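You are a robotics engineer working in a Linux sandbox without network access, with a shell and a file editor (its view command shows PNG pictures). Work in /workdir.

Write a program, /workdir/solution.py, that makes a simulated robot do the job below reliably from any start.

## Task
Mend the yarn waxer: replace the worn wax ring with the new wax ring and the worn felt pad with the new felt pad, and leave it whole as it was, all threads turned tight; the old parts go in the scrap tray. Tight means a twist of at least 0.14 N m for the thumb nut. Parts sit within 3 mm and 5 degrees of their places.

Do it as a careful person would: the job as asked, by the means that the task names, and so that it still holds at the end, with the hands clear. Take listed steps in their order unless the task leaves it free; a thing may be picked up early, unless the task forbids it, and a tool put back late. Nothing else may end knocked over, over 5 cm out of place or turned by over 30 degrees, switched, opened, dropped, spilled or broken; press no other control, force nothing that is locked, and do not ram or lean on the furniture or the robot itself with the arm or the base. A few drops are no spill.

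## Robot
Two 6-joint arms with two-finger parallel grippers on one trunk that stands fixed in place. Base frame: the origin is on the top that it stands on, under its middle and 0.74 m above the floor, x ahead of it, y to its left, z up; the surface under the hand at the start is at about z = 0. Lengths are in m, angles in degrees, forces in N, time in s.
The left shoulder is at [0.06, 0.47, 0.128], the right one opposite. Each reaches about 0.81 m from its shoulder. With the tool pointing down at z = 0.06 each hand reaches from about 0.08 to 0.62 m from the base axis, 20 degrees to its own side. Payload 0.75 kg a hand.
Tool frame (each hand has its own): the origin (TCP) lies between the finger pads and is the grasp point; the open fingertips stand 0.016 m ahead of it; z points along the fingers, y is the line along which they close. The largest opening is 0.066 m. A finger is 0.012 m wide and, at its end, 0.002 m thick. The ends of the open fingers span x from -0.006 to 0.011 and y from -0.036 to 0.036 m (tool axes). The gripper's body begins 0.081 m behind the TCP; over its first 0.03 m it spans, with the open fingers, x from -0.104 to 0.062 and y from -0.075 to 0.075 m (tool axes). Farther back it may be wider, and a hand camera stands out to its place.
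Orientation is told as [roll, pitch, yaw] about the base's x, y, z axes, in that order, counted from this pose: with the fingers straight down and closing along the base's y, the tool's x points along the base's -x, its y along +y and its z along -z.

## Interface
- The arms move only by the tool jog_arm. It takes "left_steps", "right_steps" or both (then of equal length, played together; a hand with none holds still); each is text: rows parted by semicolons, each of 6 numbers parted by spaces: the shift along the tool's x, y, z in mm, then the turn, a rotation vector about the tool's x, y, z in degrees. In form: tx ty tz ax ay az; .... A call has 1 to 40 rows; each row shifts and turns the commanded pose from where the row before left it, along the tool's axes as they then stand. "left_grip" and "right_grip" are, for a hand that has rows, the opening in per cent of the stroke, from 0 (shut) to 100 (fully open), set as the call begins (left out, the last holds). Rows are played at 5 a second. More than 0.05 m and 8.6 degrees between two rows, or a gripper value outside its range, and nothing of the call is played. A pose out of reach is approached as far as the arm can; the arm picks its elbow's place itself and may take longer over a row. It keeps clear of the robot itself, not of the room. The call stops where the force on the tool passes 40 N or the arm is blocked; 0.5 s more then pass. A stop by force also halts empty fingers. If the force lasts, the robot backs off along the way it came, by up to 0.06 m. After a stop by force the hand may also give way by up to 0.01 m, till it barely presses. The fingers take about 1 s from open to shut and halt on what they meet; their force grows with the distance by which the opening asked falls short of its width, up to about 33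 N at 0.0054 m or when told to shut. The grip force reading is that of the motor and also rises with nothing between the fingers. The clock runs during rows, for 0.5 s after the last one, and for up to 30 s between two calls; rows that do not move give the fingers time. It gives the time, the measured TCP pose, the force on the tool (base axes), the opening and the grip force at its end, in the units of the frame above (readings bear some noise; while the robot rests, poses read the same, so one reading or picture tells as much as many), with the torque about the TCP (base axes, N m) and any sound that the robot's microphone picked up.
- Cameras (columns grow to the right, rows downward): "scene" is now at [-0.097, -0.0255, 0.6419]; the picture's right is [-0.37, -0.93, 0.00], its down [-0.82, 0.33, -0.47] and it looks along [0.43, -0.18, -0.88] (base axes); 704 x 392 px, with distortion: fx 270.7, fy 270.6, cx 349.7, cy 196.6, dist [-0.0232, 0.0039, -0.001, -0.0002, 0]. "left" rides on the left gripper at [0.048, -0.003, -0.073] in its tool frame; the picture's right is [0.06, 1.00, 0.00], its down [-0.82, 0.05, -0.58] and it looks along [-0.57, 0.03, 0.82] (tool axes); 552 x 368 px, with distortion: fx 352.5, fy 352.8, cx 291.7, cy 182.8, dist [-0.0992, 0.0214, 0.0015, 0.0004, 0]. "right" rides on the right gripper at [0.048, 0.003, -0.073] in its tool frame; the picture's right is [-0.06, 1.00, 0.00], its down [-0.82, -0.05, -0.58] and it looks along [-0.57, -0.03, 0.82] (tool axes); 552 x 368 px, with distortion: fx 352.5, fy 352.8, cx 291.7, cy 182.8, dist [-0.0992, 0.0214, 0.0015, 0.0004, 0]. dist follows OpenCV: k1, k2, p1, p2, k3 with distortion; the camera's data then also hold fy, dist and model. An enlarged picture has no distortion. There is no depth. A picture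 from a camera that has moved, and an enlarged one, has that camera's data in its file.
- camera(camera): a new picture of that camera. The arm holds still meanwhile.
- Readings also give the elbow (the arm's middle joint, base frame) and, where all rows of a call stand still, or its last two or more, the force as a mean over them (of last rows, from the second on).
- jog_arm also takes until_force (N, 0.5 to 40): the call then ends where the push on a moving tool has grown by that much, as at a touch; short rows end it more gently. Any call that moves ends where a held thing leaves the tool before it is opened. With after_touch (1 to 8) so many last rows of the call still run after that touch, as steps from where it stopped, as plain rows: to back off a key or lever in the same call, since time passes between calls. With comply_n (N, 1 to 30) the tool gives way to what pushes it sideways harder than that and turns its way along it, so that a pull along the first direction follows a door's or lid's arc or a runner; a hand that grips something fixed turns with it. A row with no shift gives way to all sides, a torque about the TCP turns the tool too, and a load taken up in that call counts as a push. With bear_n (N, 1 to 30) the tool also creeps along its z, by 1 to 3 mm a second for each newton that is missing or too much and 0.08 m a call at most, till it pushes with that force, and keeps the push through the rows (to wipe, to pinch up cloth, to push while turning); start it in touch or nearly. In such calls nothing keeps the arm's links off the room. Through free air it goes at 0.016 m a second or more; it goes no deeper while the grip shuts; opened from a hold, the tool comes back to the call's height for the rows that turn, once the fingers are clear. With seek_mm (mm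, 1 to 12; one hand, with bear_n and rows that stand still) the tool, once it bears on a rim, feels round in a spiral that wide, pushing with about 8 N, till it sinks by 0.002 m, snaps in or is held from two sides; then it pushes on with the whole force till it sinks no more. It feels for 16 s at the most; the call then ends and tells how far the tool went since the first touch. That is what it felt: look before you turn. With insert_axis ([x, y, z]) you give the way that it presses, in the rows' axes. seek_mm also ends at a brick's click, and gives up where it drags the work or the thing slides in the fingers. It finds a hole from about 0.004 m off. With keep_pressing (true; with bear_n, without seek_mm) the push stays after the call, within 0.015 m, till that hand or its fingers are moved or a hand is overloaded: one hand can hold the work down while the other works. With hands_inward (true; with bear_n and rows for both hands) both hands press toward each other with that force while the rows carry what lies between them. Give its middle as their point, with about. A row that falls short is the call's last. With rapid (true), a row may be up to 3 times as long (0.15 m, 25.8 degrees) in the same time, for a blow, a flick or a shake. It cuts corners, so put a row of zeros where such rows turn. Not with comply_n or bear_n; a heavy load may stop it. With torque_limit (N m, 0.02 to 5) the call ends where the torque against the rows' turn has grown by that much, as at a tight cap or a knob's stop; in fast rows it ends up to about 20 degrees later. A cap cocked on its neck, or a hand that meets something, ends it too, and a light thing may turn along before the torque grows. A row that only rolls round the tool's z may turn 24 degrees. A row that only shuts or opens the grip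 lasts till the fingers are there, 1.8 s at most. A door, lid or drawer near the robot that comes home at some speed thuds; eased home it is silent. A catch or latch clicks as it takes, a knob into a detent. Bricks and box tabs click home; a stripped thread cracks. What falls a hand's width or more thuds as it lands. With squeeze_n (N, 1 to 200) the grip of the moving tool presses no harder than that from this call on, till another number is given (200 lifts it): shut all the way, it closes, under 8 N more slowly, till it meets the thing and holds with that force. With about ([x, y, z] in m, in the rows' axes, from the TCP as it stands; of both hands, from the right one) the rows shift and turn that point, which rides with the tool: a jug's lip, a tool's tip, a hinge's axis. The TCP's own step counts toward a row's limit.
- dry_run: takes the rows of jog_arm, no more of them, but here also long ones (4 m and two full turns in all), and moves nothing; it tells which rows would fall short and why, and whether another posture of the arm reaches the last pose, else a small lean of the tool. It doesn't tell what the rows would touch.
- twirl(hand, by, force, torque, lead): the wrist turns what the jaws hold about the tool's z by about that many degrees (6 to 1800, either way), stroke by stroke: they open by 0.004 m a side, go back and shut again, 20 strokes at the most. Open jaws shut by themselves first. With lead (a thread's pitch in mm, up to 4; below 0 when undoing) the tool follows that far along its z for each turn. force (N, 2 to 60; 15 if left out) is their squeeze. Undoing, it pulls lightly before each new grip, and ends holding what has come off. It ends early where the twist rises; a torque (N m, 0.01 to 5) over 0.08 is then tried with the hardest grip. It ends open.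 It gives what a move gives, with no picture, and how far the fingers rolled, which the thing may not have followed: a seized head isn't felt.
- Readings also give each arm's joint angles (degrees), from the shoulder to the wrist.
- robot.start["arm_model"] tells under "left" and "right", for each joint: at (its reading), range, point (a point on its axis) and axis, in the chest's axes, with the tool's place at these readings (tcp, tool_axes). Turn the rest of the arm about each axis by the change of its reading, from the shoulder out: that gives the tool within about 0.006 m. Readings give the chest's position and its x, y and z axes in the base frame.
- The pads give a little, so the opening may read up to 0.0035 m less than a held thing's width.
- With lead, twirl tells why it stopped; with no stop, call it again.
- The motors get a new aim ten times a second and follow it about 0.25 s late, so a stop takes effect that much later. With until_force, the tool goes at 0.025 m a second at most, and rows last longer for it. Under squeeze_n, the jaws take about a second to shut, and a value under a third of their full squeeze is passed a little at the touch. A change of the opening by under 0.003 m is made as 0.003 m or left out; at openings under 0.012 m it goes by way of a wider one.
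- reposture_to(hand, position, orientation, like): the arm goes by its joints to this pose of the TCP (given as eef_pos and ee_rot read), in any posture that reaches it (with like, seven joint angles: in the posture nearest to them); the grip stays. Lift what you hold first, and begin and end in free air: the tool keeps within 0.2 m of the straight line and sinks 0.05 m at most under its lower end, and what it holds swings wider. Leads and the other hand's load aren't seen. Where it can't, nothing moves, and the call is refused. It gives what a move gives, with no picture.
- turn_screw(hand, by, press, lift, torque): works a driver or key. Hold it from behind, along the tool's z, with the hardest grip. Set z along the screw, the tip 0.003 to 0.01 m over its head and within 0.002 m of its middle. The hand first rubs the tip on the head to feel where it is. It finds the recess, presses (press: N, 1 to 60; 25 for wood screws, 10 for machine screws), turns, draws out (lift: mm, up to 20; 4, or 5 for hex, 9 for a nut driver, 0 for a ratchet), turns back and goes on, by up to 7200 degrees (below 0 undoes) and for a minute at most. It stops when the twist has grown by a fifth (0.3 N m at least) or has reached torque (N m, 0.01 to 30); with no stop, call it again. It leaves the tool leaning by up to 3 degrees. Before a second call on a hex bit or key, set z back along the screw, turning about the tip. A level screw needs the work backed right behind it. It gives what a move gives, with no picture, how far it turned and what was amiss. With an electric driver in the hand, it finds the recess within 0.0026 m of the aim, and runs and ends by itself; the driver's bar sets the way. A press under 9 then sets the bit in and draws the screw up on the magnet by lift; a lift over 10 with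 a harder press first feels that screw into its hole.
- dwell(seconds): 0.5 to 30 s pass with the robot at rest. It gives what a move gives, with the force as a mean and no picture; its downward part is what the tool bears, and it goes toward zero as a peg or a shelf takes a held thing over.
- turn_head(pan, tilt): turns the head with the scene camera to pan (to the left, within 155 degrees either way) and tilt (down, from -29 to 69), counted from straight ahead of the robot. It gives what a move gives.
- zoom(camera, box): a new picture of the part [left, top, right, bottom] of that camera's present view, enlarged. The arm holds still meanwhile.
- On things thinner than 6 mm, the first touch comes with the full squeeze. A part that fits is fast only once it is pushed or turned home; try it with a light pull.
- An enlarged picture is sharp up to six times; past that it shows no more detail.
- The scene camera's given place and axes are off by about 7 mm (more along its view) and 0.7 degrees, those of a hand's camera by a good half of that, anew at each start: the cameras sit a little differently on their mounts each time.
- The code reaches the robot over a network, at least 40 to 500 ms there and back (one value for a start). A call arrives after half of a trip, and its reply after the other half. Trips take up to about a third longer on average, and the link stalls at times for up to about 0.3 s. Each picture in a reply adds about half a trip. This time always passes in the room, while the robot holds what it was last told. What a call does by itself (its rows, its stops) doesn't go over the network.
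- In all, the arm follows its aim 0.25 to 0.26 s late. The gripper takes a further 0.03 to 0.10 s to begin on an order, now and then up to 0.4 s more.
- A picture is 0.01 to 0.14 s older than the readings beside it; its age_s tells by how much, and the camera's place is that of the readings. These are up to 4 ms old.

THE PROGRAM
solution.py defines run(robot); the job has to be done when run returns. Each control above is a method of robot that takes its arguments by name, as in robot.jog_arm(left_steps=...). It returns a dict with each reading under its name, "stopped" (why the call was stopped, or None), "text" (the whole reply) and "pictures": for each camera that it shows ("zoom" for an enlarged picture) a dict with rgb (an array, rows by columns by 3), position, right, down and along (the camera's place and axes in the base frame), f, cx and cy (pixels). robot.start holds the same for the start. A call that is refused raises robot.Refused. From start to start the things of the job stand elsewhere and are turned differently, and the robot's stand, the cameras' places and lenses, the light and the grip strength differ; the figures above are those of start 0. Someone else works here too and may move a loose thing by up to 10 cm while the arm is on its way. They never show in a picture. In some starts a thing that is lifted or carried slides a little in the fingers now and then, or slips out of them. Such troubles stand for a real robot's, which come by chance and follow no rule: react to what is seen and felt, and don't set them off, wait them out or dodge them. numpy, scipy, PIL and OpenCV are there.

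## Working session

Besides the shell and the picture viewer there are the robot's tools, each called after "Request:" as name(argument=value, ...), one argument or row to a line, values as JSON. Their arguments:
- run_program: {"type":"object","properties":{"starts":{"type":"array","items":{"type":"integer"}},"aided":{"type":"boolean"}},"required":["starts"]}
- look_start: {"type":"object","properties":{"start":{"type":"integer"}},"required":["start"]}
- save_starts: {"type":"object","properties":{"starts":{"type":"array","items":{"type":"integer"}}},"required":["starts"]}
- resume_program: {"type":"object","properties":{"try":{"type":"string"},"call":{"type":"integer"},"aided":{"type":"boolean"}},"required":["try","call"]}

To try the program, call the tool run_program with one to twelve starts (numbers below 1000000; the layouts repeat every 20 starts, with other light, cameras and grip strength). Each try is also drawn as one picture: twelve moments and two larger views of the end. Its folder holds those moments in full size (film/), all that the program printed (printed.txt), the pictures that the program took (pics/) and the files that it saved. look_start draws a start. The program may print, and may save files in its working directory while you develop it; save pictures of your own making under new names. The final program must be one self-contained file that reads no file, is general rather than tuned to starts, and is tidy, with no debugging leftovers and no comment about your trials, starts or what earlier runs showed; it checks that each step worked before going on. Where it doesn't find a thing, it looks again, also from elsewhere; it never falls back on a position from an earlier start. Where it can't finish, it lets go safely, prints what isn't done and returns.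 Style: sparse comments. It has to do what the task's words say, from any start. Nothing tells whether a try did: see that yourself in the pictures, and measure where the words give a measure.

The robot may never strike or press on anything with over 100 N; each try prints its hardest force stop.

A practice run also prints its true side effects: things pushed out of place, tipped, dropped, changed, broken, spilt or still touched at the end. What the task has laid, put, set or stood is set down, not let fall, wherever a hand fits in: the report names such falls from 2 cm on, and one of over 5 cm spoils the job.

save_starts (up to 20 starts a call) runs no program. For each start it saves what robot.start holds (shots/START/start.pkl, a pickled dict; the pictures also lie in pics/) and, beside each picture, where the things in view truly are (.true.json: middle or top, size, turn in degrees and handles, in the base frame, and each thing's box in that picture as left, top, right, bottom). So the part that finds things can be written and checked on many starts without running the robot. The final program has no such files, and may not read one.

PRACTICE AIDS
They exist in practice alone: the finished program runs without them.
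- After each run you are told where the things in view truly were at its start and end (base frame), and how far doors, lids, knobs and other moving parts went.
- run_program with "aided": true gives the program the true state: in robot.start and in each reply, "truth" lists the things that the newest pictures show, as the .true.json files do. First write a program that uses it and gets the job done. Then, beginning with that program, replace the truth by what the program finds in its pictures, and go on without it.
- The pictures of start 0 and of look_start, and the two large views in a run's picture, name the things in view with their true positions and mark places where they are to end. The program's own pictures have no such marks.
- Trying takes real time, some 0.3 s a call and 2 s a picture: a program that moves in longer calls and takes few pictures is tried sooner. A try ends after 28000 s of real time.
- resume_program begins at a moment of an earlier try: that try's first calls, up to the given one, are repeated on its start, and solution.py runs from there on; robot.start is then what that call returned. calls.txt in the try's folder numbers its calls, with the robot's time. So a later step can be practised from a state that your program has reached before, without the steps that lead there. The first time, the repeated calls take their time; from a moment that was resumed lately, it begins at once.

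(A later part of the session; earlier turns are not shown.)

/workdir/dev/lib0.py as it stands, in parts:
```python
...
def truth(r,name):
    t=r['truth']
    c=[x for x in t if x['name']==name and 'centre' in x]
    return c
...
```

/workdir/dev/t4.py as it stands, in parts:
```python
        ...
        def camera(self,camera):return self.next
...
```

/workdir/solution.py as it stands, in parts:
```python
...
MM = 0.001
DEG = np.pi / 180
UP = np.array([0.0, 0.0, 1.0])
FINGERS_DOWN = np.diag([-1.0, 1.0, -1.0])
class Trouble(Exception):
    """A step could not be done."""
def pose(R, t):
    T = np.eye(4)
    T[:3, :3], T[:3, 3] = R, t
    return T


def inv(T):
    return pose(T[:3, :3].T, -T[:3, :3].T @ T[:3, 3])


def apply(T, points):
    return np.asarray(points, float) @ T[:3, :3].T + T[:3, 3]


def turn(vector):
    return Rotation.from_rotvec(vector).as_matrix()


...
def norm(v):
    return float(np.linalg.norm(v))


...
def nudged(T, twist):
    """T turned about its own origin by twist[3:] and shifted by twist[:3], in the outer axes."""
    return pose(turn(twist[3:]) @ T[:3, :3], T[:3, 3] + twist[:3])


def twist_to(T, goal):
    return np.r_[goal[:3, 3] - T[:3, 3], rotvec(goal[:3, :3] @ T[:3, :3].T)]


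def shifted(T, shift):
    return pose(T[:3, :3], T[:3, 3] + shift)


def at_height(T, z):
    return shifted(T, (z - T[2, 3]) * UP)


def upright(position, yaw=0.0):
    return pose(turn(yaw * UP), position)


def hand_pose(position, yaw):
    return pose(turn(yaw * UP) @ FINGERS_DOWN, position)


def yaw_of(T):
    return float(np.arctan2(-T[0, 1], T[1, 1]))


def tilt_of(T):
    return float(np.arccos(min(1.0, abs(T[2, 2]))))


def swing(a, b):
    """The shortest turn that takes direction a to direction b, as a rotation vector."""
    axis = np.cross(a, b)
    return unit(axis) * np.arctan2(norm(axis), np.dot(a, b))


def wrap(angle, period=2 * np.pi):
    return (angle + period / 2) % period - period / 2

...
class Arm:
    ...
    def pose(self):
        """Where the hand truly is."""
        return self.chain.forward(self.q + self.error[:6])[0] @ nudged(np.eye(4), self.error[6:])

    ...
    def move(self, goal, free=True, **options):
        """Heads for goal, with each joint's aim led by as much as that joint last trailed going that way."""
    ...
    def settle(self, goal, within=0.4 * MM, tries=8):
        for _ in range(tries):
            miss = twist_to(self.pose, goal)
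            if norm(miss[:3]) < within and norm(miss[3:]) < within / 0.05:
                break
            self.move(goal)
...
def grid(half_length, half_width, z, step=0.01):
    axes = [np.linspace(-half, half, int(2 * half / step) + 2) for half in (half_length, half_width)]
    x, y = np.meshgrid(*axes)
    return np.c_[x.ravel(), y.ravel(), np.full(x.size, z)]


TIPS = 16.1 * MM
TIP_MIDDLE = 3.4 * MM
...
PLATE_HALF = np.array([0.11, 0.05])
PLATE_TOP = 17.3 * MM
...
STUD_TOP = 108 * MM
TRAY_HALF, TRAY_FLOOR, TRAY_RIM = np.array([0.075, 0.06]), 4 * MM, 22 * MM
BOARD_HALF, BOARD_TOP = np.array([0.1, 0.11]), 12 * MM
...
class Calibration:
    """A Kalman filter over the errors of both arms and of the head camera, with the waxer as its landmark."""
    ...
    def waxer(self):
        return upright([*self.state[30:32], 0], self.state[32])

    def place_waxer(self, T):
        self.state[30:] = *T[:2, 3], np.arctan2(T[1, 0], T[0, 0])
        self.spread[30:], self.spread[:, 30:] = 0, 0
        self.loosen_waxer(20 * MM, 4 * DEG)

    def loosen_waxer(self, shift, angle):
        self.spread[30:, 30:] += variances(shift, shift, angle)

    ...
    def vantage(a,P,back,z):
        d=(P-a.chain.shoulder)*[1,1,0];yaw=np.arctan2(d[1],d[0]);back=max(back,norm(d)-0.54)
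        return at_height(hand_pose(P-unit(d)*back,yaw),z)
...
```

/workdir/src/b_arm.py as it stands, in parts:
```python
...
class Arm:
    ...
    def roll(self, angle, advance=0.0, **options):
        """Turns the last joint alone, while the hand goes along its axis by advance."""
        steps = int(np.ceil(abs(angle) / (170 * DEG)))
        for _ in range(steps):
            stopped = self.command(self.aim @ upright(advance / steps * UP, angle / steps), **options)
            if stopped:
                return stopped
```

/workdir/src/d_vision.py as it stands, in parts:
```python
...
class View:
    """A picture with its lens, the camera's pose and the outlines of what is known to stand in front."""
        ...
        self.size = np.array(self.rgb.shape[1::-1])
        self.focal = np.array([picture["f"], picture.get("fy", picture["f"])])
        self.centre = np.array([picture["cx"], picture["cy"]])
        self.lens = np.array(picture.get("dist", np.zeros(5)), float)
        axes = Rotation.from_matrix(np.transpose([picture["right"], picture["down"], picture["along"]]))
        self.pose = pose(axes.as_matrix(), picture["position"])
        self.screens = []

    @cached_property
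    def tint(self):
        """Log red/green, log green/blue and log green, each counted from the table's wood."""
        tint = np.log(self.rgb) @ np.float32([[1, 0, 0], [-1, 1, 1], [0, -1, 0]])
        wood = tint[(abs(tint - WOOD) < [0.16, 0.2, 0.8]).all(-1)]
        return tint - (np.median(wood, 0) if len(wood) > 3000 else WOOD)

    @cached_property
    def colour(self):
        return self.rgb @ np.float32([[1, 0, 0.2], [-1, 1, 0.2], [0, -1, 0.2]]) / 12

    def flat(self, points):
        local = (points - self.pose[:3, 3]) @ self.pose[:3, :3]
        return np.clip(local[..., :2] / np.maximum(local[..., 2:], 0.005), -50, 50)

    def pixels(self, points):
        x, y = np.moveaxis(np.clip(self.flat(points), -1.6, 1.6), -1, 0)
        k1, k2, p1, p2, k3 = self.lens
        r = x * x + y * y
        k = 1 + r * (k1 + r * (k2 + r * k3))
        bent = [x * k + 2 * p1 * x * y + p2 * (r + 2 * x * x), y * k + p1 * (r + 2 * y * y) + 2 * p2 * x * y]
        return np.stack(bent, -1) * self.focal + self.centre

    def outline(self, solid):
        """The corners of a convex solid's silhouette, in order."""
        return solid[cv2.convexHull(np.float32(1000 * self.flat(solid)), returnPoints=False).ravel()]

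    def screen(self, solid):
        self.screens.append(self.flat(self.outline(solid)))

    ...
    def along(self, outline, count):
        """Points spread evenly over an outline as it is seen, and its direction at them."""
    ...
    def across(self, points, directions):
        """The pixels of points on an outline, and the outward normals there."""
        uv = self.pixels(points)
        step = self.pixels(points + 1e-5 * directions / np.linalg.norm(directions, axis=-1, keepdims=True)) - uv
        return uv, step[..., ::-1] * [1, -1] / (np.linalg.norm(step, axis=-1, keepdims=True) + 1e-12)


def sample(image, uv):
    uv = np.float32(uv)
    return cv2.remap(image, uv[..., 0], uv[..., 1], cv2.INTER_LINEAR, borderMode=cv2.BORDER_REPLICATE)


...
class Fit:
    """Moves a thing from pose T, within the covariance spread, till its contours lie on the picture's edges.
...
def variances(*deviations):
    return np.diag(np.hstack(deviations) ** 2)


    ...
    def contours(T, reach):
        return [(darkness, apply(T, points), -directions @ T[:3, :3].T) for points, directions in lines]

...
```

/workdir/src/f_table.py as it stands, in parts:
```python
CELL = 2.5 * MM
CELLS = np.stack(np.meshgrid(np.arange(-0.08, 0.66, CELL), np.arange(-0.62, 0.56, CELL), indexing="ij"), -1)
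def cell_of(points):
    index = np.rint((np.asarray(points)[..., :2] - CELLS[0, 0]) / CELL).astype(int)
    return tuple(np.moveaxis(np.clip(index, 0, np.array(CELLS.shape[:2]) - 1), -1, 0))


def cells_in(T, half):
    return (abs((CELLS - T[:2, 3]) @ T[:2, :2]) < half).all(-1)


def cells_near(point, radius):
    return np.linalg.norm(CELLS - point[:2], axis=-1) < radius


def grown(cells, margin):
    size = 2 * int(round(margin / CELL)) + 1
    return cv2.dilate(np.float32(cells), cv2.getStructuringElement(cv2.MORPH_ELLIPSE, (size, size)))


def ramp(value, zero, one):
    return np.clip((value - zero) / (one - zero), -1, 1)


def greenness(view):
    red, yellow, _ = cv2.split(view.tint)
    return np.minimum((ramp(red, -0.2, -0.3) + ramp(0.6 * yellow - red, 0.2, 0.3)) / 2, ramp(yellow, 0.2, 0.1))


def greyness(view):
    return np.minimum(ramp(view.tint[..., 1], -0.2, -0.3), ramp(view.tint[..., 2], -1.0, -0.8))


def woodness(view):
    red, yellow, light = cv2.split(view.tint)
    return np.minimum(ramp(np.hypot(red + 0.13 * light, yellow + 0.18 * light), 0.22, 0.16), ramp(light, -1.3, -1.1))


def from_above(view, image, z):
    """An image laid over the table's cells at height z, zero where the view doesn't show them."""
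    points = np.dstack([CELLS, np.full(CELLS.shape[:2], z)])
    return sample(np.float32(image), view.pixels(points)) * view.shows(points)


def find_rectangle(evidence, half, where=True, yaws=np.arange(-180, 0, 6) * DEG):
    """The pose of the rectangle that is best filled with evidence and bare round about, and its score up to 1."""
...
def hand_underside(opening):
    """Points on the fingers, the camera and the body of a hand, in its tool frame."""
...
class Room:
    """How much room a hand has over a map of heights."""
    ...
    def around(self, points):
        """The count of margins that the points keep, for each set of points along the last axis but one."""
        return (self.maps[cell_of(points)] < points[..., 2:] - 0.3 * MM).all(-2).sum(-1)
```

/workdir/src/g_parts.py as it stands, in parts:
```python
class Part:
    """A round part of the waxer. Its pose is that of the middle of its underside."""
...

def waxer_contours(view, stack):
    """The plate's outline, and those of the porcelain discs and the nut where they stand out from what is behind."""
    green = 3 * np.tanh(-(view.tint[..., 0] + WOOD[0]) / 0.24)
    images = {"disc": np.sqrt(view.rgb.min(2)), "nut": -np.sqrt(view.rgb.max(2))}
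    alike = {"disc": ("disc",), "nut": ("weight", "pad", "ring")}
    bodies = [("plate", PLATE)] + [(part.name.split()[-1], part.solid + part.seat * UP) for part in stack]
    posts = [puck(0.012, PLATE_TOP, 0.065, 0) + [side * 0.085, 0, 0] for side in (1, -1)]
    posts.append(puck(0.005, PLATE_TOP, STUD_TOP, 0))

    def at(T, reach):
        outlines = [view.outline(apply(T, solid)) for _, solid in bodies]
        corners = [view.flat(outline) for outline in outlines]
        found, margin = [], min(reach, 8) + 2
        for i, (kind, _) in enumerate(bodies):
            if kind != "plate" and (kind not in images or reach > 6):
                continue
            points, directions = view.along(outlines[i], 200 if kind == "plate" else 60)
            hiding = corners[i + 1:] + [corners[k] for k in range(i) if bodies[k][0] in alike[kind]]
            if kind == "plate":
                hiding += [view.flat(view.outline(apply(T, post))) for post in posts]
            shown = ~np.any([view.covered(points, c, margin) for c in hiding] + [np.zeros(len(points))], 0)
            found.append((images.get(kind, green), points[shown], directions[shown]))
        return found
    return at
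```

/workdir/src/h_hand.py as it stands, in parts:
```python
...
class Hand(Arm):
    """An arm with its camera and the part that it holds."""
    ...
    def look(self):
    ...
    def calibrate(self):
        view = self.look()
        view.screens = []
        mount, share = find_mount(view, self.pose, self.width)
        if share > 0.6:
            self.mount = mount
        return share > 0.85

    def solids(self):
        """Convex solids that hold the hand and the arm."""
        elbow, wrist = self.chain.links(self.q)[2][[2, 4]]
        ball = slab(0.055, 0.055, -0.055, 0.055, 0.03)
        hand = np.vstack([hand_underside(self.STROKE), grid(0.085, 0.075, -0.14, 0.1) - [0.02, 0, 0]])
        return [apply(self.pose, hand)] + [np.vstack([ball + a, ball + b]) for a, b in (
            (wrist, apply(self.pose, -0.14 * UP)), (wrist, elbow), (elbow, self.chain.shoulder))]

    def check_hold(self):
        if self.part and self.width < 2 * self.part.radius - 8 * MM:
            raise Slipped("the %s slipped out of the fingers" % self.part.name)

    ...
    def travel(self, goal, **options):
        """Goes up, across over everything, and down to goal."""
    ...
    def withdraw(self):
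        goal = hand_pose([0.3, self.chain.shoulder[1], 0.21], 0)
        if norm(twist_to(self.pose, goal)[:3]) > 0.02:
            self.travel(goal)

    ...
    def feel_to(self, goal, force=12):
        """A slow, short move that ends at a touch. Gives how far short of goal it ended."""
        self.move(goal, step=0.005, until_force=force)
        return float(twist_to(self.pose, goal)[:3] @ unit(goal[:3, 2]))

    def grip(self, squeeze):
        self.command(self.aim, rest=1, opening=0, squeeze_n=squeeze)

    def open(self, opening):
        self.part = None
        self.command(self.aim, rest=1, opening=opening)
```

```bash
cd /workdir; sed -i 's/red + 0.13 \* light, yellow + 0.18 \* light/red + 0.15 * light, yellow + 0.22 * light/' src/f_table.py
python3 - <<'E'
s=open('src/g_parts.py').read()
s=s.replace('''

def waxer_contours''','''
    def likeness(self, view):
        """How well each pixel has the part's colour, from -1 to 1."""
        low, high = self.tint
        return ramp(np.max(np.maximum(low - view.tint, view.tint - high) * [1, 1, 0.4], axis=2), 0.0, -0.05)

    def search(self, view, T, radius):
        """Slides the part's outline over the picture by up to radius, to where edges and colour agree best."""
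        middle, distance = self.middle(T), norm(self.middle(T) - view.pose[:3, 3])
        uv, normals = view.across(*view.along(view.outline(apply(T, self.solid)), 48))
        reach = radius / distance * view.focal[0]
        step = np.arange(-reach, reach + 1, max(1.0, reach / 25))
        shifts = np.stack(np.meshgrid(step, step), -1).reshape(-1, 1, 2)
        xx, xy, yy = np.moveaxis(sample(view.edges, uv + shifts), -1, 0)
        edges = xx * normals[:, 0] ** 2 + 2 * xy * normals.prod(1) + yy * normals[:, 1] ** 2
        colour = sample(np.float32(self.likeness(view)) * view.clear, uv + 0.3 * (uv.mean(0) - uv) + shifts)
        scores = edges.mean(1) + 0.3 * colour.mean(1)
        shift = shifts[scores.argmax(), 0] / view.focal
        return shifted(T, view.pose[:3, :2] @ shift * apply(inv(view.pose), middle)[2])

    def fit(self, view, T, shift, height, lean, guess=None, reaches=(8, 6, 4, 3, 2, 2)):
        """Fits the part, which is expected at T within these deviations, counted along its own axes."""
        axes = np.kron(np.eye(2), T[:3, :3])
        spread = axes @ variances(shift, shift, height, lean, lean, 1e-3) @ axes.T
        return Fit(view, T, spread, self.contours(view), reaches, twist_to(T, T if guess is None else guess))


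def waxer_contours''')
open('src/g_parts.py','w').write(s)
s=open('src/d_vision.py').read()
s=s.replace('''    def flat(self, points):''','''    @cached_property
    def clear(self):
        """Which pixels no screen hides."""
        mask = np.ones(self.rgb.shape[:2], np.float32)
        for corners in self.screens:
            cv2.fillConvexPoly(mask, np.int32(corners * self.focal + self.centre), 0)
        return cv2.erode(mask, np.ones((7, 7)), borderValue=0)

    @cached_property
    def edges(self):
        """The colour gradient's structure tensor, scaled so that any clear edge counts as one."""
        smooth = cv2.GaussianBlur(self.colour, (0, 0), 1.2)
        dx, dy = (cv2.Sobel(smooth, -1, *order) / 8 for order in ((1, 0), (0, 1)))
        tensor = np.dstack([(dx * dx).sum(2), (dx * dy).sum(2), (dy * dy).sum(2)])
        return tensor * (self.clear / (tensor[..., 0] + tensor[..., 2] + 0.25 ** 2))[..., None]

    def flat(self, points):''')
open('src/d_vision.py','w').write(s)
E
cat > src/i_bench.py <<'E'
class Lost(Trouble):
    """A thing is not where it was thought to be."""


class Bench:
    """What lies where on the table, as the cameras tell it."""
    AREA = grid(0.26, 0.52, 0) + [0.3, -0.05, 0]

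    def __init__(self, robot):
        self.robot, self.calibration = robot, Calibration()
        self.right, self.left = (Hand(robot, side, self.calibration.errors[side]) for side in ("right", "left"))
        any_ = [[-9, -9, -9], [9, 9, 9]]
        self.lower_disc = Part("lower disc", 48.3, 9, 35, 0.7, any_)
        self.old_ring = Part("worn wax ring", 38, 16, 44, 1, any_)
        self.disc = Part("porcelain disc", 48.3, 9, 60, 0.7, any_)
        self.old_pad = Part("worn felt pad", 32, 9, 69, 0.7, any_)
        self.weight = Part("brass weight", 34, 16, 78, 1, any_)
        self.nut = Part("thumb nut", 29.8, 19, 96, 2, any_, hole=0, neck=5)
        self.ring = Part("new wax ring", 38, 16, 44, 1, [[-0.35, 0.22, -0.5], [0.1, 1.0, 1.2]])
        self.pad = Part("new felt pad", 32, 9, 69, 0.7, [[0.4, -0.7, -2.0], [1.8, -0.1, -0.2]])
        self.stack = [self.lower_disc, self.old_ring, self.disc, self.old_pad, self.weight, self.nut]
        self.loose = []
        self.head = self.waxer = self.tray = self.board = self.wood = self.strange = None

    def zoom(self, points):
        """An enlarged view of these points from the head."""
        self.head.pose = self.head_camera()
        uv = self.head.pixels(points)
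        low, high = np.clip(uv.min(0), 0, self.head.size - 20), np.clip(uv.max(0), 20, self.head.size)
        view = View(self.robot.zoom(camera="scene", box=[int(v) for v in (*low, *high)])["pictures"]["zoom"])
        view.told = view.pose
        view.pose = nudged(view.told, self.calibration.errors["scene"])
        for solid in self.right.solids() + self.left.solids():
            view.screen(solid)
        return view

    def head_camera(self):
        return nudged(self.head.told, self.calibration.errors["scene"])

    def aim_head(self, pan, tilt):
        self.robot.turn_head(pan=pan, tilt=tilt)
        self.head = View(self.robot.camera(camera="scene")["pictures"]["scene"])
        self.head.told = self.head.pose

    def find_waxer(self):
        view = self.zoom(self.AREA)
        T, score = find_rectangle(from_above(view, greenness(view), PLATE_TOP), PLATE_HALF)
        if score < 0.45:
            raise Lost("the waxer can't be seen")
        self.calibration.place_waxer(T)
        view = self.zoom(apply(T, grid(0.14, 0.08, 0.02)))
        self.sight(view, lambda: nudged(view.told, self.calibration.errors["scene"]), T)

    def sight(self, view, camera, guess=None):
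        reaches = (8, 6, 4, 3, 2) if guess is None else (25, 15, 10, 6, 4, 3, 2)
        T = self.calibration.sight(view, camera, waxer_contours(view, self.stack), reaches, guess)
        if T is None:
            raise Lost("the waxer isn't where it was")
        self.waxer = T

    def sight_waxer(self, hand, view, roughly=False):
        guess = None
        if roughly:
            yaws = self.calibration.state[32] + np.radians([-6, 0, 6])
            evidence = from_above(view, greenness(view), PLATE_TOP)
            guess = find_rectangle(evidence, PLATE_HALF, cells_near(self.waxer[:3, 3], 0.07), yaws)[0]
        self.calibration.loosen_waxer(0.7 * MM, 0.4 * DEG)
        self.sight(view, hand.camera, guess)

    def on_spindle(self, height, yaw=0.0):
        return upright(apply(self.waxer, height * UP), yaw)

    def survey(self):
        """Finds the board, the tray, the bare wood and whatever else stands on the table."""
        view = self.zoom(self.AREA)
        known = cells_in(self.waxer, PLATE_HALF + 5 * MM)
        grey = np.where(known, -1, from_above(view, greyness(view), BOARD_TOP))
        self.board, _ = find_rectangle(grey, BOARD_HALF)
        known |= cells_in(self.board, BOARD_HALF + 5 * MM)
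        self.tray, score = find_rectangle(np.where(known, -1, grey), TRAY_HALF + 2 * MM)
        wood = from_above(view, woodness(view), 0)
        self.wood = wood > 0
        self.strange = (wood < 0) & ~known & ~cells_in(self.tray, TRAY_HALF + 15 * MM)
        return view

    def floor(self):
        """The heights of the surfaces on which a part can lie."""
        heights = np.zeros(CELLS.shape[:2], np.float32)
        heights[cells_in(self.board, BOARD_HALF)] = BOARD_TOP
        heights[cells_in(self.tray, TRAY_HALF)] = TRAY_FLOOR
        heights[cells_in(self.waxer, PLATE_HALF)] = PLATE_TOP
        return heights

    def room(self, but=None, spindle=True):
        """The room over the table. Things unknown, such as the leaflet, are taken to rise steeply from their outline."""
        heights = np.maximum(self.floor(), 2 * CELL * cv2.distanceTransform(np.uint8(self.strange), cv2.DIST_L2, 3) - 0.03)
        rim = cells_in(self.tray, TRAY_HALF + 3 * MM) & ~cells_in(self.tray, TRAY_HALF - 8 * MM)
        things = [(rim, TRAY_RIM), (cells_near(np.zeros(2), 0.06), 0.06), (cells_near(np.zeros(2), 0.03), 1)]
        things += [(cells_near(hand.chain.shoulder, 0.125), 0.14) for hand in (self.right, self.left)]
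        things += [(cells_near(apply(self.waxer, [x, 0, 0]), 0.015), 0.068) for x in (-0.085, 0.085)]
        things += [(cells_near(self.waxer[:3, 3], 0.025), 0.118)] * spindle
        things += [(cells_near(part.middle(), part.radius), apply(part.pose, part.solid)[:, 2].max())
                   for part in self.loose if part is not but and part.pose is not None]
        for cells, height in things:
            heights[cells] = np.maximum(heights[cells], height)
        return Room(heights)

    def find_new(self, view, part):
        evidence = from_above(view, part.likeness(view), 0.02) * ~cells_in(self.waxer, PLATE_HALF)
        T, score = find_rectangle(evidence * (grown(self.strange, 0) == 0), np.full(2, 0.85 * part.radius), yaws=[0])
        if score < 0.3:
            raise Lost("the %s can't be seen" % part.name)
        part.pose = upright(T[:3, 3] + self.floor()[cell_of(T[:3, 3])] * UP)
        self.loose.append(part)

    def refine(self, view, part):
        """Measures a loose part near where it is thought to lie."""
        guess = part.search(view, part.pose, 0.02)
        fit = part.fit(view, part.pose, 0.02, 2 * MM, 1 * DEG, guess)
        if fit.share < 0.6:
            raise Lost("the %s isn't where it was" % part.name)
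        part.pose = fit.pose
E
cat > src/j_job.py <<'E'
SQUEEZE = 20
PITCH = 1 * MM
STROKE_TURN = 168 * DEG
YAWS = np.arange(-180, 180, 15) * DEG


def backed(T, up, back=0.0):
    return T @ upright([back, 0, -up])


class Job:
    def __init__(self, robot):
        self.bench = Bench(robot)
        self.right, self.left = self.bench.right, self.bench.left

    def get_bearings(self):
        bench = self.bench
        for hand in (self.right, self.left):
            hand.withdraw()
            hand.calibrate()
        bench.aim_head(-5, 62)
        bench.find_waxer()
        for hand in (self.left, self.right):
            hand.travel(hand.vantage(bench.waxer[:3, 3], 0.11, 0.17))
            bench.sight_waxer(hand, hand.look(), roughly=True)
            hand.withdraw()
        view = bench.survey()
        for part in (bench.ring, bench.pad):
            bench.find_new(view, part)

    @staticmethod
    def natural_hold(part):
        return pose(FINGERS_DOWN, [TIP_MIDDLE, 0, TIPS + part.gap])

    def best_pose(self, hand, room, poses, opening):
        """Of these hand poses the one with most room, and its merit."""
        points = hand_underside(opening)
        best = None, -np.inf
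        for T in poses:
            if hand.reaches(T) and hand.reaches(at_height(T, SAFE_HEIGHT)):
                merit = room.around(apply(T, points)) - 0.6 * abs(wrap(yaw_of(T) - hand.bearing(T[:3, 3])))
                if merit > best[1]:
                    best = T, merit
        return best

    def plan_grasp(self, hand, part):
        poses = [part.pose @ upright(np.zeros(3), yaw) @ inv(self.natural_hold(part)) for yaw in YAWS]
        return self.best_pose(hand, self.bench.room(but=part), poses, 2 * part.radius + 0.016)[0]

    def close_on(self, hand, part, T, grasp):
        hand.go(backed(grasp, part.height + 6 * MM), step=0.015, opening=2 * part.radius + 0.016)
        hand.settle(backed(grasp, part.height + 4 * MM), within=1.2 * MM)
        if hand.feel_to(grasp) > 4 * MM:
            raise Lost("the fingers met something beside the %s" % part.name)
        hand.settle(grasp)
        hold = inv(hand.pose) @ T
        hand.grip(SQUEEZE)
        if abs(hand.width - 2 * part.radius + 1.5 * MM) > 3.5 * MM:
            raise Lost("the fingers missed the %s" % part.name)
        hand.part, hand.hold = part, shifted(hold, [0, -part.middle(hold)[1], 0])

    def pick(self, hand, part):
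        grasp = self.plan_grasp(hand, part)
        hand.travel(backed(grasp, 0.055, 0.02), opening=hand.STROKE)
        hold = inv(grasp) @ part.pose
        self.bench.refine(hand.look(), part)
        self.close_on(hand, part, part.pose, part.pose @ inv(hold))
        hand.go(shifted(hand.pose, 0.02 * UP), step=0.01)

    def look_at_waxer(self):
        hand, bench = self.right, self.bench
        hand.travel(hand.vantage(bench.waxer[:3, 3], 0.07, 0.16), **({} if hand.part else {"opening": hand.STROKE}))
        bench.sight_waxer(hand, self.look_past_part(hand) if hand.part else hand.look())

    def look_past_part(self, hand):
        """Measures how the part lies in the fingers, and gives the view with that part screened off."""
        view = hand.look()
        T = hand.pose @ hand.hold
        fit = hand.part.fit(view, T, 2 * MM, 1.5 * MM, 3 * DEG, reaches=(12, 8, 6, 4, 3, 2, 2))
        if fit.share > 0.6:
            hand.hold = inv(hand.pose) @ fit.pose
        view.screen(apply(hand.pose @ hand.hold, hand.part.solid))
        return view

    def hand_over_spindle(self, height):
        """The right hand's pose that has the held part upright on the spindle's line, at this height."""
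        hand = self.right
        now = hand.pose @ hand.hold
        return pose(turn(swing(now[:3, 2], UP)) @ now[:3, :3], apply(self.bench.waxer, height * UP)) @ inv(hand.hold)

    def slide(self, start, end):
        """Takes the held part along the spindle in short steps. Gives the height that it gets to."""
        hand, goal = self.right, self.hand_over_spindle(0)
        for height in np.linspace(start, end, int(abs(end - start) / 0.014) + 2)[1:]:
            stopped = hand.move(shifted(goal, height * self.bench.waxer[:3, 2]), step=0.005, until_force=18)
            hand.check_hold()
            if stopped:
                break
        return (inv(self.bench.waxer) @ hand.pose @ hand.hold)[2, 3]

    def take_off(self, part):
        hand, bench = self.right, self.bench
        self.look_at_waxer()
        T = bench.on_spindle(part.seat, hand.bearing(bench.waxer[:3, 3]))
        grasp = T @ inv(self.natural_hold(part))
        hand.go(at_height(grasp, STUD_TOP + TIPS + 0.02))
        self.close_on(hand, part, T, grasp)
        if self.slide(part.seat, STUD_TOP + 8 * MM) < STUD_TOP:
            raise Trouble("the %s doesn't come off the spindle" % part.name)
        bench.stack.remove(part)

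    def put_on(self, part):
        hand, bench = self.right, self.bench
        self.look_at_waxer()
        hand.go(self.hand_over_spindle(STUD_TOP + 0.02), step=0.02)
        hand.go(self.hand_over_spindle(STUD_TOP + 0.01))
        self.look_past_part(hand)
        hand.settle(self.hand_over_spindle(STUD_TOP + 4 * MM), within=0.6 * MM)
        height = self.slide(STUD_TOP + 4 * MM, part.seat - 1 * MM)
        if height > part.seat + 3 * MM:
            raise Trouble("the %s doesn't go down the spindle" % part.name)
        self.let_go(hand)
        bench.loose.remove(part)
        bench.stack.append(part)

    def let_go(self, hand):
        hand.open(2 * hand.part.radius + 0.012)
        hand.go(backed(hand.pose, 0.02), step=0.01)
        hand.rise()

    def free_spot(self, part, hands):
        """A place on bare wood where these hands can set the part down and take it up."""
        bench = self.bench
        room, points = bench.room(but=part), hand_underside(2 * part.radius + 0.016)
        bare = grown(~bench.wood | (room.maps[..., 0] > 0), part.radius + 0.015) == 0
        reach = [np.linalg.norm(CELLS - hand.chain.shoulder[:2], axis=2) for hand in (self.right, self.left)]
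        usable = bare & (CELLS[..., 0] > 0.03)
        for distance in reach[:len(hands)]:
            usable &= (distance > 0.24) & (distance < 0.55)
        spots = CELLS[::4, ::4][usable[::4, ::4]]
        if not len(spots):
            raise Trouble("there is no free place for the %s" % part.name)
        spots = np.c_[spots, np.zeros(len(spots))]
        merit = -8 * np.linalg.norm(spots - bench.waxer[:3, 3], axis=1)
        if len(hands) == 1:
            merit -= 3 * (reach[1][cell_of(spots)] < 0.62)
        for hand in hands:
            bearing, best = np.arctan2(*(spots - hand.chain.shoulder).T[1::-1]), -np.inf
            for yaw in YAWS[::2]:
                T = upright(np.zeros(3), yaw) @ inv(self.natural_hold(part))
                best = np.maximum(best, room.around(apply(T, points) + spots[:, None]) - 0.6 * abs(wrap(yaw - bearing)))
            merit += best
        return spots[merit.argmax()]

    def set_down(self, hand, spot):
        part = hand.part
        poses = [upright(spot, yaw) @ inv(hand.hold) for yaw in YAWS]
        goal, _ = self.best_pose(hand, self.bench.room(but=part), poses, 2 * part.radius + 0.012)
        T = goal @ hand.hold
        hand.travel(shifted(goal, 0.035 * UP))
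        self.look_past_part(hand)
        goal = T @ inv(hand.hold)
        hand.go(shifted(goal, 8 * MM * UP), step=0.01)
        hand.settle(shifted(goal, 6 * MM * UP), within=1.5 * MM)
        hand.feel_to(shifted(goal, -1 * MM * UP), force=8)
        part.pose = at_height(hand.pose @ hand.hold, spot[2])
        if part not in self.bench.loose:
            self.bench.loose.append(part)
        self.let_go(hand)

    def park(self, part):
        self.set_down(self.right, self.free_spot(part, [self.right]))

    def scrap(self, part):
        bench = self.bench
        side = 1 if part is bench.old_pad else -1
        self.set_down(self.right, apply(bench.tray, [side * 0.028, 0, TRAY_FLOOR]))

    def fetch(self, part):
        if self.plan_grasp(self.right, part) is None:
            self.right.withdraw()
            self.pick(self.left, part)
            self.set_down(self.left, self.free_spot(part, [self.right, self.left]))
            self.left.withdraw()
        self.pick(self.right, part)

    def stroke_middle(self):
        """The yaw about which the right hand has most room to turn the nut."""
        hand, room = self.right, self.bench.room(spindle=False)
        centre, points = apply(self.bench.waxer, 0.112 * UP), hand_underside(0.045)
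        bearing = hand.bearing(centre)
        sweep = np.linspace(-0.5, 0.5, 13) * STROKE_TURN

        def merit(middle):
            rooms = [room.around(apply(hand_pose(centre, middle + yaw), points)) for yaw in sweep]
            return min(rooms) - abs(middle - bearing + 25 * DEG)
        return max(bearing + np.arange(-60, 61, 10) * DEG, key=merit)

    def grip_nut(self, height, yaw):
        hand, nut = self.right, self.bench.nut
        T = self.bench.on_spindle(height, yaw)
        grasp = T @ pose(FINGERS_DOWN, (TIPS + nut.gap) * UP)
        if hand.pose[2, 3] > grasp[2, 3] + 0.01:
            hand.travel(backed(grasp, 0.026), opening=0.046)
            hand.settle(backed(grasp, 0.022), within=1.2 * MM)
            hand.feel_to(grasp)
        else:
            hand.roll(wrap(yaw_of(hand.pose) - hand.bearing(T[:3, 3])) - wrap(yaw - hand.bearing(T[:3, 3])), spin=22 * DEG)
        hand.settle(grasp, within=1 * MM, tries=4)
        hold = inv(hand.pose) @ T
        hand.grip(200)
        if abs(hand.width - 2 * nut.radius + 1.5 * MM) > 3.5 * MM:
            raise Lost("the fingers missed the thumb nut")
        hand.part, hand.hold = nut, shifted(hold, [0, -hold[1, 3], 0])

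    def nut_lifts(self):
        """Tries the held nut with a light pull."""
        hand, start = self.right, self.right.pose
        hand.move(shifted(start, 5 * MM * UP), step=0.003, until_force=20)
        if hand.pose[2, 3] - start[2, 3] > 2.5 * MM:
            return True
        hand.move(start, step=0.003, until_force=30)
        return False

    def unscrew(self):
        hand, bench, nut = self.right, self.bench, self.bench.nut
        self.look_at_waxer()
        middle, height, rise = self.stroke_middle(), nut.seat, PITCH * STROKE_TURN / (2 * np.pi)
        for stroke in range(30):
            self.grip_nut(height, middle - STROKE_TURN / 2)
            hand.roll(-STROKE_TURN, -rise, spin=8 * DEG if stroke == 0 else 21 * DEG)
            height = min(height + rise, nut.seat + 6.5 * MM)
            if stroke >= 12 and self.nut_lifts():
                if self.slide(height + 4 * MM, STUD_TOP + 8 * MM) > STUD_TOP:
                    bench.stack.remove(nut)
                    return
            hand.open(0.042)
        raise Trouble("the thumb nut doesn't come off")

    def screw(self):
        hand, bench, nut = self.right, self.bench, self.bench.nut
        self.look_at_waxer()
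        middle, rise = self.stroke_middle(), PITCH * STROKE_TURN / (2 * np.pi)
        hand.go(self.hand_over_spindle(STUD_TOP + 0.02), step=0.02)
        hand.go(self.hand_over_spindle(STUD_TOP + 0.01))
        self.look_past_part(hand)
        hand.settle(self.hand_over_spindle(STUD_TOP + 3 * MM), within=0.4 * MM, tries=10)
        height = self.slide(STUD_TOP + 3 * MM, nut.seat + 5 * MM)
        if height > nut.seat + 9 * MM:
            raise Trouble("the thumb nut doesn't go on the stud")
        height = nut.seat + 6.5 * MM
        bench.loose.remove(nut)
        bench.stack.append(nut)
        for stroke in range(20):
            hand.open(0.042)
            self.grip_nut(height, middle + STROKE_TURN / 2)
            hand.move(shifted(hand.pose, -1 * MM * UP), until_force=10)
            if hand.roll(STROKE_TURN, rise, spin=(21 if stroke < 10 else 8) * DEG, torque_limit=0.12):
                break
            height = max(height - rise, nut.seat)
        for _ in range(8):
            hand.roll(4 * DEG, rest=1)
            if abs(hand.twist) > 0.26:
                break
        self.let_go(hand)

    def mend(self):
        bench = self.bench
        self.get_bearings()
        self.unscrew()
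        self.park(bench.nut)
        for part, away in ((bench.weight, self.park), (bench.old_pad, self.scrap), (bench.disc, self.park),
                           (bench.old_ring, self.scrap)):
            self.take_off(part)
            away(part)
        for part in (bench.ring, bench.disc, bench.pad, bench.weight):
            self.fetch(part)
            self.put_on(part)
        self.fetch(bench.nut)
        self.screw()
        self.look_at_waxer()
        self.right.withdraw()


def run(robot):
    Job(robot).mend()
E
cat > dev/tail.py <<'E'


# ---- development logging, not part of the solution ----
import pickle as _pickle, traceback as _tb, time as _time
np.set_printoptions(precision=1, suppress=True, linewidth=200)
_LOG = []
_OUT = open("log.txt", "w")
def _say(*a): print(*a, file=_OUT, flush=True)
class _Spy:
    def __init__(s, robot): s.r, s.start, s.Refused, s.n, s.truth = robot, robot.start, robot.Refused, 0, {}; s.keep(robot.start)
    def keep(s, reply):
        for t in reply.get("truth") or []:
            if "centre" in t: s.truth[t["name"] + (" L" if t["name"] == "porcelain disc" and abs(t["centre"][2] - .039) < .002 else "")] = t
    def __getattr__(s, name):
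        def call(**k):
            s.n += 1
            reply = getattr(s.r, name)(**k); s.keep(reply); s.last = reply
            if name == "jog_arm":
                side = "right" if "right_steps" in k else "left"
                rows = np.array([r.split() for r in k[side + "_steps"].split(";")], float)
                _say("   #%d %s" % (s.n, side[0]), rows.sum(0), {a: round(b, 2) for a, b in k.items() if "steps" not in a} or "", "p", np.array(reply[side + "_eef_pos"]) * 1e3,
                     "F", np.array(reply[side + "_ft_force"]), "tz %.2f w %.1f" % (reply[side + "_wrist_torque"][2], reply[side + "_gripper_width"] * 1e3),
                     ("STOP " + reply["stopped"][:90]) if reply["stopped"] else "", "".join(" SOUND " + l for l in reply["text"].split("\n") if "sound" in l.lower() or "heard" in l.lower()))
            if name in ("camera", "zoom"): s.pic = list(reply["pictures"].values())[0]; s.picn = s.n; _say("   #%d" % s.n, name, k)
            return reply
        return call
def _wrap(cls, name, after=None):
    f = getattr(cls, name)
    def g(self, *a, **k):
        if not after: _say(name, *[getattr(x, "name", getattr(x, "side", "")) for x in a], "(after #%d)" % _SPY.n)
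        r = f(self, *a, **k)
        if after: after(self, r, *a, **k)
        return r
    setattr(cls, name, g)
def _fit(self, fit, view, T, *a, **k):
    t = twist_to(T, fit.pose)
    _say("  fit", self.name, "at", fit.pose[:3, 3] * 1e3, "moved", t[:3] * 1e3, np.degrees(t[3:5]), "share %.2f" % fit.share)
    _LOG.append(dict(kind="part", n=_SPY.picn, pic=_SPY.pic, pose=view.pose, screens=list(view.screens), name=self.name, T=T, fit=fit.pose, args=a, truth=dict(_SPY.truth),
                     hands={h.side: (h.pose, h.width, getattr(h.part, "name", None)) for h in (_JOB.right, _JOB.left)}))
def _sight(self, r, view, *a, **k):
    _say("  waxer", self.waxer[:3, 3] * 1e3, "tilt %.2f" % np.degrees(tilt_of(self.waxer)), "errR", np.degrees(self.right.error[:6]))
    _LOG.append(dict(kind="waxer", n=_SPY.picn, pic=_SPY.pic, pose=view.pose, screens=list(view.screens), T=self.waxer, stack=[p.name for p in self.stack], truth=dict(_SPY.truth)))
_wrap(Part, "fit", _fit); _wrap(Bench, "sight", _sight)
for _n in [n for n, f in vars(Job).items() if callable(f) and n[0] != "_" and n not in ("natural_hold", "best_pose", "hand_over_spindle", "plan_grasp")]: _wrap(Job, _n)
_init = Job.__init__
def _init2(self, robot):
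    global _JOB
    _JOB = self; _init(self, robot)
Job.__init__ = _init2
_run = run
def run(robot):
    global _SPY
    _SPY = _Spy(robot)
    try: _run(_SPY)
    except Exception: _say(_tb.format_exc()); print(_tb.format_exc()[-600:])
    _pickle.dump(_LOG, open("log.pkl", "wb"))
E
cat > build.sh <<'E'
#!/bin/bash
cd /workdir
python3 - "$@" <<'P'
import glob,sys
s="\n\n".join(open(f).read().strip("\n")+"\n" for f in sorted(glob.glob("src/*.py")))
if "final" not in sys.argv: s+=open("dev/tail.py").read()
open("solution.py","w").write(s);compile(s,"s","exec");print(len(s.splitlines()),"lines")
P
E
chmod +x build.sh; ./build.sh
```

```text
1205 lines
```

Request:
run_program(
  starts=[0],
  aided=true,
)

```text
start 0: the program ran to its end; ended at 163 s after 109 calls; force stops 0; side effects: none; picture: runs/017_start0/film.png
truly, at the start (base frame, m): yarn waxer middle [0.232, -0.053, 0.054], turned -66.0 degrees; porcelain disc middle [0.232, -0.053, 0.039], turned -66.0 degrees; wax ring middle [0.263, 0.159, 0.02], turned 143.0 degrees; porcelain disc middle [0.232, -0.053, 0.064], turned -66.0 degrees; felt pad middle [0.18, 0.205, 0.017], turned -45.0 degrees; brass weight middle [0.232, -0.053, 0.086], turned -66.0 degrees; thumb nut middle [0.232, -0.053, 0.105], turned -66.0 degrees; scrap tray top [0.344, -0.312, 0.004], turned -83.0 degrees; scrap tray middle [0.344, -0.312, 0.011], turned -83.0 degrees; waxer parts board middle [0.288, 0.201, 0.006], turned -84.0 degrees; leaflet middle [0.552, -0.024, 0.133], turned -87.0 degrees
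truly, at the end (base frame, m): yarn waxer middle [0.232, -0.054, 0.054], turned -66.0 degrees; porcelain disc middle [0.232, -0.054, 0.039], turned -66.0 degrees; wax ring middle [0.263, 0.159, 0.02], turned 143.0 degrees; porcelain disc middle [0.232, -0.054, 0.064], turned -66.0 degrees; felt pad middle [0.18, 0.205, 0.017], turned -45.0 degrees; brass weight middle [0.232, -0.054, 0.086], turned -66.0 degrees; thumb nut middle [0.358, -0.083, 0.01], turned -111.0 degrees; worn wax ring middle [0.232, -0.054, 0.052], turned -66.0 degrees; worn felt pad middle [0.232, -0.054, 0.073], turned -66.0 degrees; scrap tray top [0.344, -0.312, 0.004], turned -83.0 degrees; waxer parts board middle [0.288, 0.201, 0.006], turned -84.0 degrees; scrap tray middle [0.344, -0.312, 0.011], turned -83.0 degrees; leaflet middle [0.552, -0.024, 0.133], turned -87.0 degrees
~~~~~~~~~~~~~~^^
  File "solution.py", line 1180, in g
    r = f(self, *a, **k)
  File "solution.py", line 1137, in mend
    self.take_off(part)
    ~~~~~~~~~~~~~^^^^^^
  File "solution.py", line 1180, in g
    r = f(self, *a, **k)
  File "solution.py", line 970, in take_off
    self.close_on(hand, part, T, grasp)
    ~~~~~~~~~~~~~^^^^^^^^^^^^^^^^^^^^^^
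  File "solution.py", line 1180, in g
    r = f(self, *a, **k)
  File "solution.py", line 917, in close_on
    raise Lost("the fingers met something beside the %s" % part.name)
<run_path>.Lost: the fingers met something beside the brass weight
```

```bash
cd /workdir; wc -l src/*; L=runs/017_start0/log.txt; sed -n '14,48p' $L | cut -c1-210; echo ...; grep -v '^  File\|^    [a-z~]\|^Trace' $L | tail -52 | cut -c1-230
```

```text
   94 src/a_geom.py
  125 src/b_arm.py
   40 src/c_shapes.py
  168 src/d_vision.py
   42 src/e_calib.py
   85 src/f_table.py
   75 src/g_parts.py
   95 src/h_hand.py
  122 src/i_bench.py
  286 src/j_job.py
 1132 total
   #11 l [182.9 373.3 -32.1  -2.5   1.5 -67.8]  p [298.2 475.1 207. ] F [-3.4  0.3 -3.7] tz 0.01 w 66.1  
   #12 r [-61.1 306.8  40.4  -0.4   0.  -67.8]  p [ 185.2 -164.2  169.3] F [-1.2 -4.2 -1.6] tz -0.05 w 66.1  
   #13 camera {'camera': 'right'}
  waxer [233.6 -54.8   0. ] tilt 0.01 errR [ 0.  -1.5  0.3  2.8 -1.2 -0.7]
   #14 r [  98.8 -307.   -28.9    1.4    4.7   67.9]  p [ 295.3 -480.7  206.6] F [-3.2 -0.1 -3.7] tz 0.00 w 66.1  
   #15 zoom {'camera': 'scene', 'box': [133, 102, 573, 298]}
unscrew (after #15)
look_at_waxer (after #15)
   #16 r [-111.8  334.3   32.1    2.8   -4.2  -67.1] {'right_grip': 100.0} p [ 216.5 -121.   151.2] F [-1.4 -5.  -2.3] tz 0.01 w 66.1  
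   #17 camera {'camera': 'right'}
  waxer [235.1 -52.6   0.1] tilt 0.02 errR [-0.2 -1.1  0.2  2.9 -1.6 -1. ]
stroke_middle (after #17)
grip_nut   (after #17)
   #18 r [-29.   13.7   1.7  -0.6   1.2  57.7]  p [230.1 -91.1 148.7] F [-2.2 -6.  -2. ] tz 0.02 w 66.1  
   #19 r [-2.5 32.   0.2 -0.4  0.5 57.2] {'right_grip': 69.59} p [240.8 -60.7 148.3] F [-2.7 -6.6 -1.3] tz 0.03 w 46.1  
   #20 r [-0.1 -1.2 19.5  0.1 -0.3 -0.4]  p [241.  -61.4 134.3] F [0.9 0.4 2.5] tz -0.01 w 46.1  
   #21 r [ 1.2  0.8  3.  -0.1 -0.1 -0.4]  p [241.  -61.  129.2] F [ 0.  -0.4  1.1] tz -0.01 w 46.1  
   #22 r [ 0.3  0.7  0.6 -0.   0.3 -0.1]  p [241.4 -60.  128.9] F [-0.3 -0.9  1.7] tz 0.01 w 46.1  
   #23 r [ 0.5 -1.5 23.1  0.4  0.1 -0. ] {'until_force': 12} p [240.2 -60.2 106.5] F [0.1 1.8 2.7] tz 0.01 w 46.1  
   #24 r [0. 0. 0. 0. 0. 0.] {'squeeze_n': 200, 'right_grip': 0.0} p [241.1 -59.5 105.7] F [0.7 0.3 4.6] tz -0.02 w 28.1  
   #25 r [   0.     0.    -0.5    0.     0.  -168. ]  p [240.9 -59.4 105.9] F [-0.3  0.6  5.4] tz -0.08 w 28.1  
   #26 r [0. 0. 0. 0. 0. 0.] {'right_grip': 63.54} p [242.3 -60.2 105.2] F [-0.4 -1.6  0.7] tz -0.06 w 42.0  
grip_nut   (after #26)
   #27 r [  0.    0.    0.    0.    0.  167.8]  p [241.  -60.3 103.4] F [0.4 0.2 1.4] tz 0.00 w 42.0  
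   #28 r [ 0.3  1.6 -9.5 -1.2 -0.1  0.5]  p [241.9 -61.4 103.2] F [ 0.3 -1.5 -3.4] tz 0.00 w 42.0  
   #29 r [ 1.1 -0.1 -3.2 -0.2  0.2 -0.2]  p [241.7 -60.9 105.8] F [-1.7 -1.8 -3.1] tz -0.01 w 42.0  
   #30 r [ 0.3 -1.4  1.1 -0.   0.1 -0.2]  p [241.8 -60.3 105.9] F [ 3.1  6.7 -0.9] tz -0.01 w 42.0  
   #31 r [ 0.4 -0.8 -0.5 -0.1  0.2 -0. ]  p [240.9 -60.  105.7] F [3.2 7.7 0.5] tz 0.01 w 42.0  
   #32 r [0. 0. 0. 0. 0. 0.] {'squeeze_n': 200, 'right_grip': 0.0} p [241.3 -59.7 105.7] F [4.9 8.8 0.5] tz 0.00 w 28.7  
   #33 r [   0.     0.    -0.5    0.     0.  -168. ]  p [240.6 -59.2 106.4] F [ 5.  10.3  0. ] tz -0.08 w 28.7  
   #34 r [0. 0. 0. 0. 0. 0.] {'right_grip': 63.54} p [240.5 -59.4 106.5] F [ 2.   5.8 -0.2] tz -0.02 w 41.8  
grip_nut   (after #34)
   #35 r [  0.    0.    0.    0.    0.  167.9]  p [239.5 -60.1 106.6] F [ 0.1  1.2 -1.2] tz -0.05 w 41.8  
   #36 r [-1.6  2.6 -0.5 -0.  -0.1  0.5]  p [239.7 -60.  106.8] F [-0.1 -1.4 -2.9] tz 0.04 w 41.8  
   #37 r [-0.8  0.5  1.2  0.3 -0.   0.1]  p [240.3 -60.6 107.5] F [-1.2 -3.1 -2.8] tz 0.06 w 41.8  
...
   #76 r [ 0.7 -0.1  3.3  0.4 -0.   0.6]  p [241.6 -60.8 112.3] F [-0.8 -3.3 -0.7] tz 0.04 w 42.0  
   #77 r [ 0.8  0.   1.7  0.2  0.1 -0.2]  p [241.1 -60.5 112.3] F [-1.2 -0.6  0.8] tz 0.00 w 42.0  
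   #78 r [0. 0. 0. 0. 0. 0.] {'squeeze_n': 200, 'right_grip': 0.0} p [241.3 -59.8 112.1] F [-1.2 -3.4  2.8] tz 0.01 w 28.7  
   #79 r [   0.     0.    -0.5    0.     0.  -168. ]  p [240.8 -58.9 112.4] F [ 0.1 -0.8  4.2] tz -0.03 w 28.7  
   #80 r [0. 0. 0. 0. 0. 0.] {'right_grip': 63.54} p [241.4 -59.5 112.3] F [-0.2 -2.9 -0.3] tz 0.04 w 41.8  
grip_nut   (after #80)
   #81 r [  0.    0.    0.    0.    0.  167.5]  p [241.3 -59.5 112. ] F [-0.2 -0.4  0.6] tz 0.02 w 41.8  
   #82 r [0. 0. 0. 0. 0. 0.] {'squeeze_n': 200, 'right_grip': 0.0} p [240.9 -59.2 112. ] F [-1.9 -2.5  1.2] tz 0.04 w 28.1  
   #83 r [   0.     0.    -0.5    0.     0.  -168. ]  p [241.1 -59.3 112.4] F [ 0.2 -0.4 -0.7] tz -0.03 w 28.1  
   #84 r [0. 0. 0. 0. 0. 0.] {'right_grip': 63.54} p [241.5 -59.5 112.3] F [0.6 1.5 1.3] tz -0.02 w 42.3  
grip_nut   (after #84)
   #85 r [  0.   0.   0.   0.   0. 168.]  p [240.7 -60.  112.5] F [-0.6 -2.5  0.2] tz 0.00 w 42.3  
   #86 r [0. 0. 0. 0. 0. 0.] {'squeeze_n': 200, 'right_grip': 0.0} p [241.2 -59.7 112.5] F [-1.5 -2.8  0.3] tz -0.07 w 28.7  
   #87 r [   0.     0.    -0.5    0.     0.  -168. ]  p [240.7 -59.5 113. ] F [-1.1 -0.9 -1.5] tz -0.02 w 28.7  
nut_lifts (after #87)
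   #88 r [ -0.   -0.9 -14.5   0.4  -0.3   0.1] {'until_force': 20} p [240.9 -59.  120.5] F [ 0.4  1.2 -0.7] tz -0.02 w 28.7  
slide   (after #88)
   #89 r [ 2.3 -0.9 -9.9  1.3  1.2 -0.3] {'until_force': 18} p [243.2 -60.9 124.9] F [ 1.   1.4 -3.3] tz 0.01 w 28.7  
park thumb nut (after #89)
free_spot thumb nut  (after #89)
set_down right  (after #89)
   #90 r [  1.7  -0.3 -22.   -0.5   0.4   0.2]  p [243.4 -62.2 148.2] F [ 0.4 -0.4 -3.4] tz -0.01 w 28.7  
   #91 r [  33.4 -114.8   15.7   -2.3    0.8   61.4]  p [365.1 -88.8 150.2] F [-5.  -7.2 -2.7] tz 0.01 w 28.7  
   #92 r [ -2.    7.4 106.2  -0.1   0.3  -0.8]  p [364.5 -88.4  49.4] F [1.  1.2 1.4] tz -0.03 w 28.7  
look_past_part right (after #92)
   #93 camera {'camera': 'right'}
  fit thumb nut at [360.9 -80.5  41.6] moved [-0.7 -0.7  2.5] [ 2.1 -1. ] share 0.76
   #94 r [-6.9  0.4 26.   0.6  1.5 -0.4]  p [365.3 -87.7  19.1] F [-3.3 -6.2 -1. ] tz -0.03 w 28.7  
   #95 r [ 4.4  1.8  7.3 -0.1  0.9 -0.1]  p [364.2 -88.7  14.2] F [ 0.1 -1.3  4.3] tz -0.01 w 28.7  
   #96 r [-0.6  1.2  6.5 -0.2 -0.   0. ] {'until_force': 8} p [364.2 -88.5  14.1] F [0.5 1.4 0.1] tz -0.02 w 28.7 STOP stopped in row 2 (right hand): the force on the tool changed by as much as was asked; the  
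let_go right (after #96)
   #97 r [0. 0. 0. 0. 0. 0.] {'right_grip': 63.24} p [363.3 -90.3  14.4] F [-0.5 -1.4 -0.4] tz 0.05 w 41.5  
   #98 r [ -0.9  -2.5 -40.7   0.2  -1.    0.3]  p [363.6 -88.7  41.1] F [ 0.4  0.5 -3.3] tz 0.03 w 41.5  
   #99 r [   9.5   -5.8 -111.5   -0.     0.7    0.9]  p [363.5 -84.3 155.4] F [-0.4 -0.4 -2.2] tz 0.00 w 41.5  
take_off brass weight (after #99)
look_at_waxer (after #99)
   #100 r [103.7 116.3   0.1   0.4  -4.   -8.7] {'right_grip': 100.0} p [ 215.4 -123.8  164.5] F [2.5 7.2 0.8] tz 0.01 w 65.5  
   #101 camera {'camera': 'right'}
  waxer [235.1 -53.   -0.1] tilt 0.05 errR [-0.1 -1.2  0.2  2.8 -1.5 -0.9]
   #102 r [-76.   -0.5  19.9  -0.4   0.8   1.8]  p [241.6 -58.2 148. ] F [-3.2 -7.3 -1.8] tz 0.02 w 65.5  
close_on right brass weight   (after #102)
   #103 r [ 1.9  0.6 30.8 -0.2  0.5  0.3] {'right_grip': 75.64} p [242.9 -58.9 121.7] F [0.7 0.8 2.1] tz 0.06 w 49.6  
   #104 r [ 0.2  1.5  4.2  0.1  0.2 -0.2]  p [243.  -58.9 116.3] F [-0.1  1.6  2.4] tz -0.02 w 49.6  
   #105 r [ 0.2  1.   2.6 -0.   0.2 -0.1]  p [241.9 -59.3 113.6] F [0.3 1.  2.4] tz -0.02 w 49.6  
   #106 r [ 0.2 -0.1  2.8 -0.   0.2 -0.1]  p [241.8 -59.7 111. ] F [0.7 0.9 2.6] tz -0.01 w 49.6  
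   #107 r [-4.5 -0.1 -1.9 -0.1 -0.8 -0.1]  p [241.5 -59.2 108.6] F [-2.2 -5.4 -0.3] tz -0.02 w 49.6  
   #108 r [-2.2 -1.2 -7.6  0.3 -1.4 -0.1]  p [242.7 -56.9 109.1] F [-1.2 -2.5 -1.7] tz -0.02 w 49.6  
   #109 r [ 6.   0.8 25.6  0.   1.6 -0.1] {'until_force': 12} p [242.6 -59.1  94.9] F [0.1 1.5 2. ] tz -0.01 w 49.6  
         ~~~~^^^^^^
    Job(robot).mend()
<run_path>.Lost: the fingers met something beside the brass weight
```

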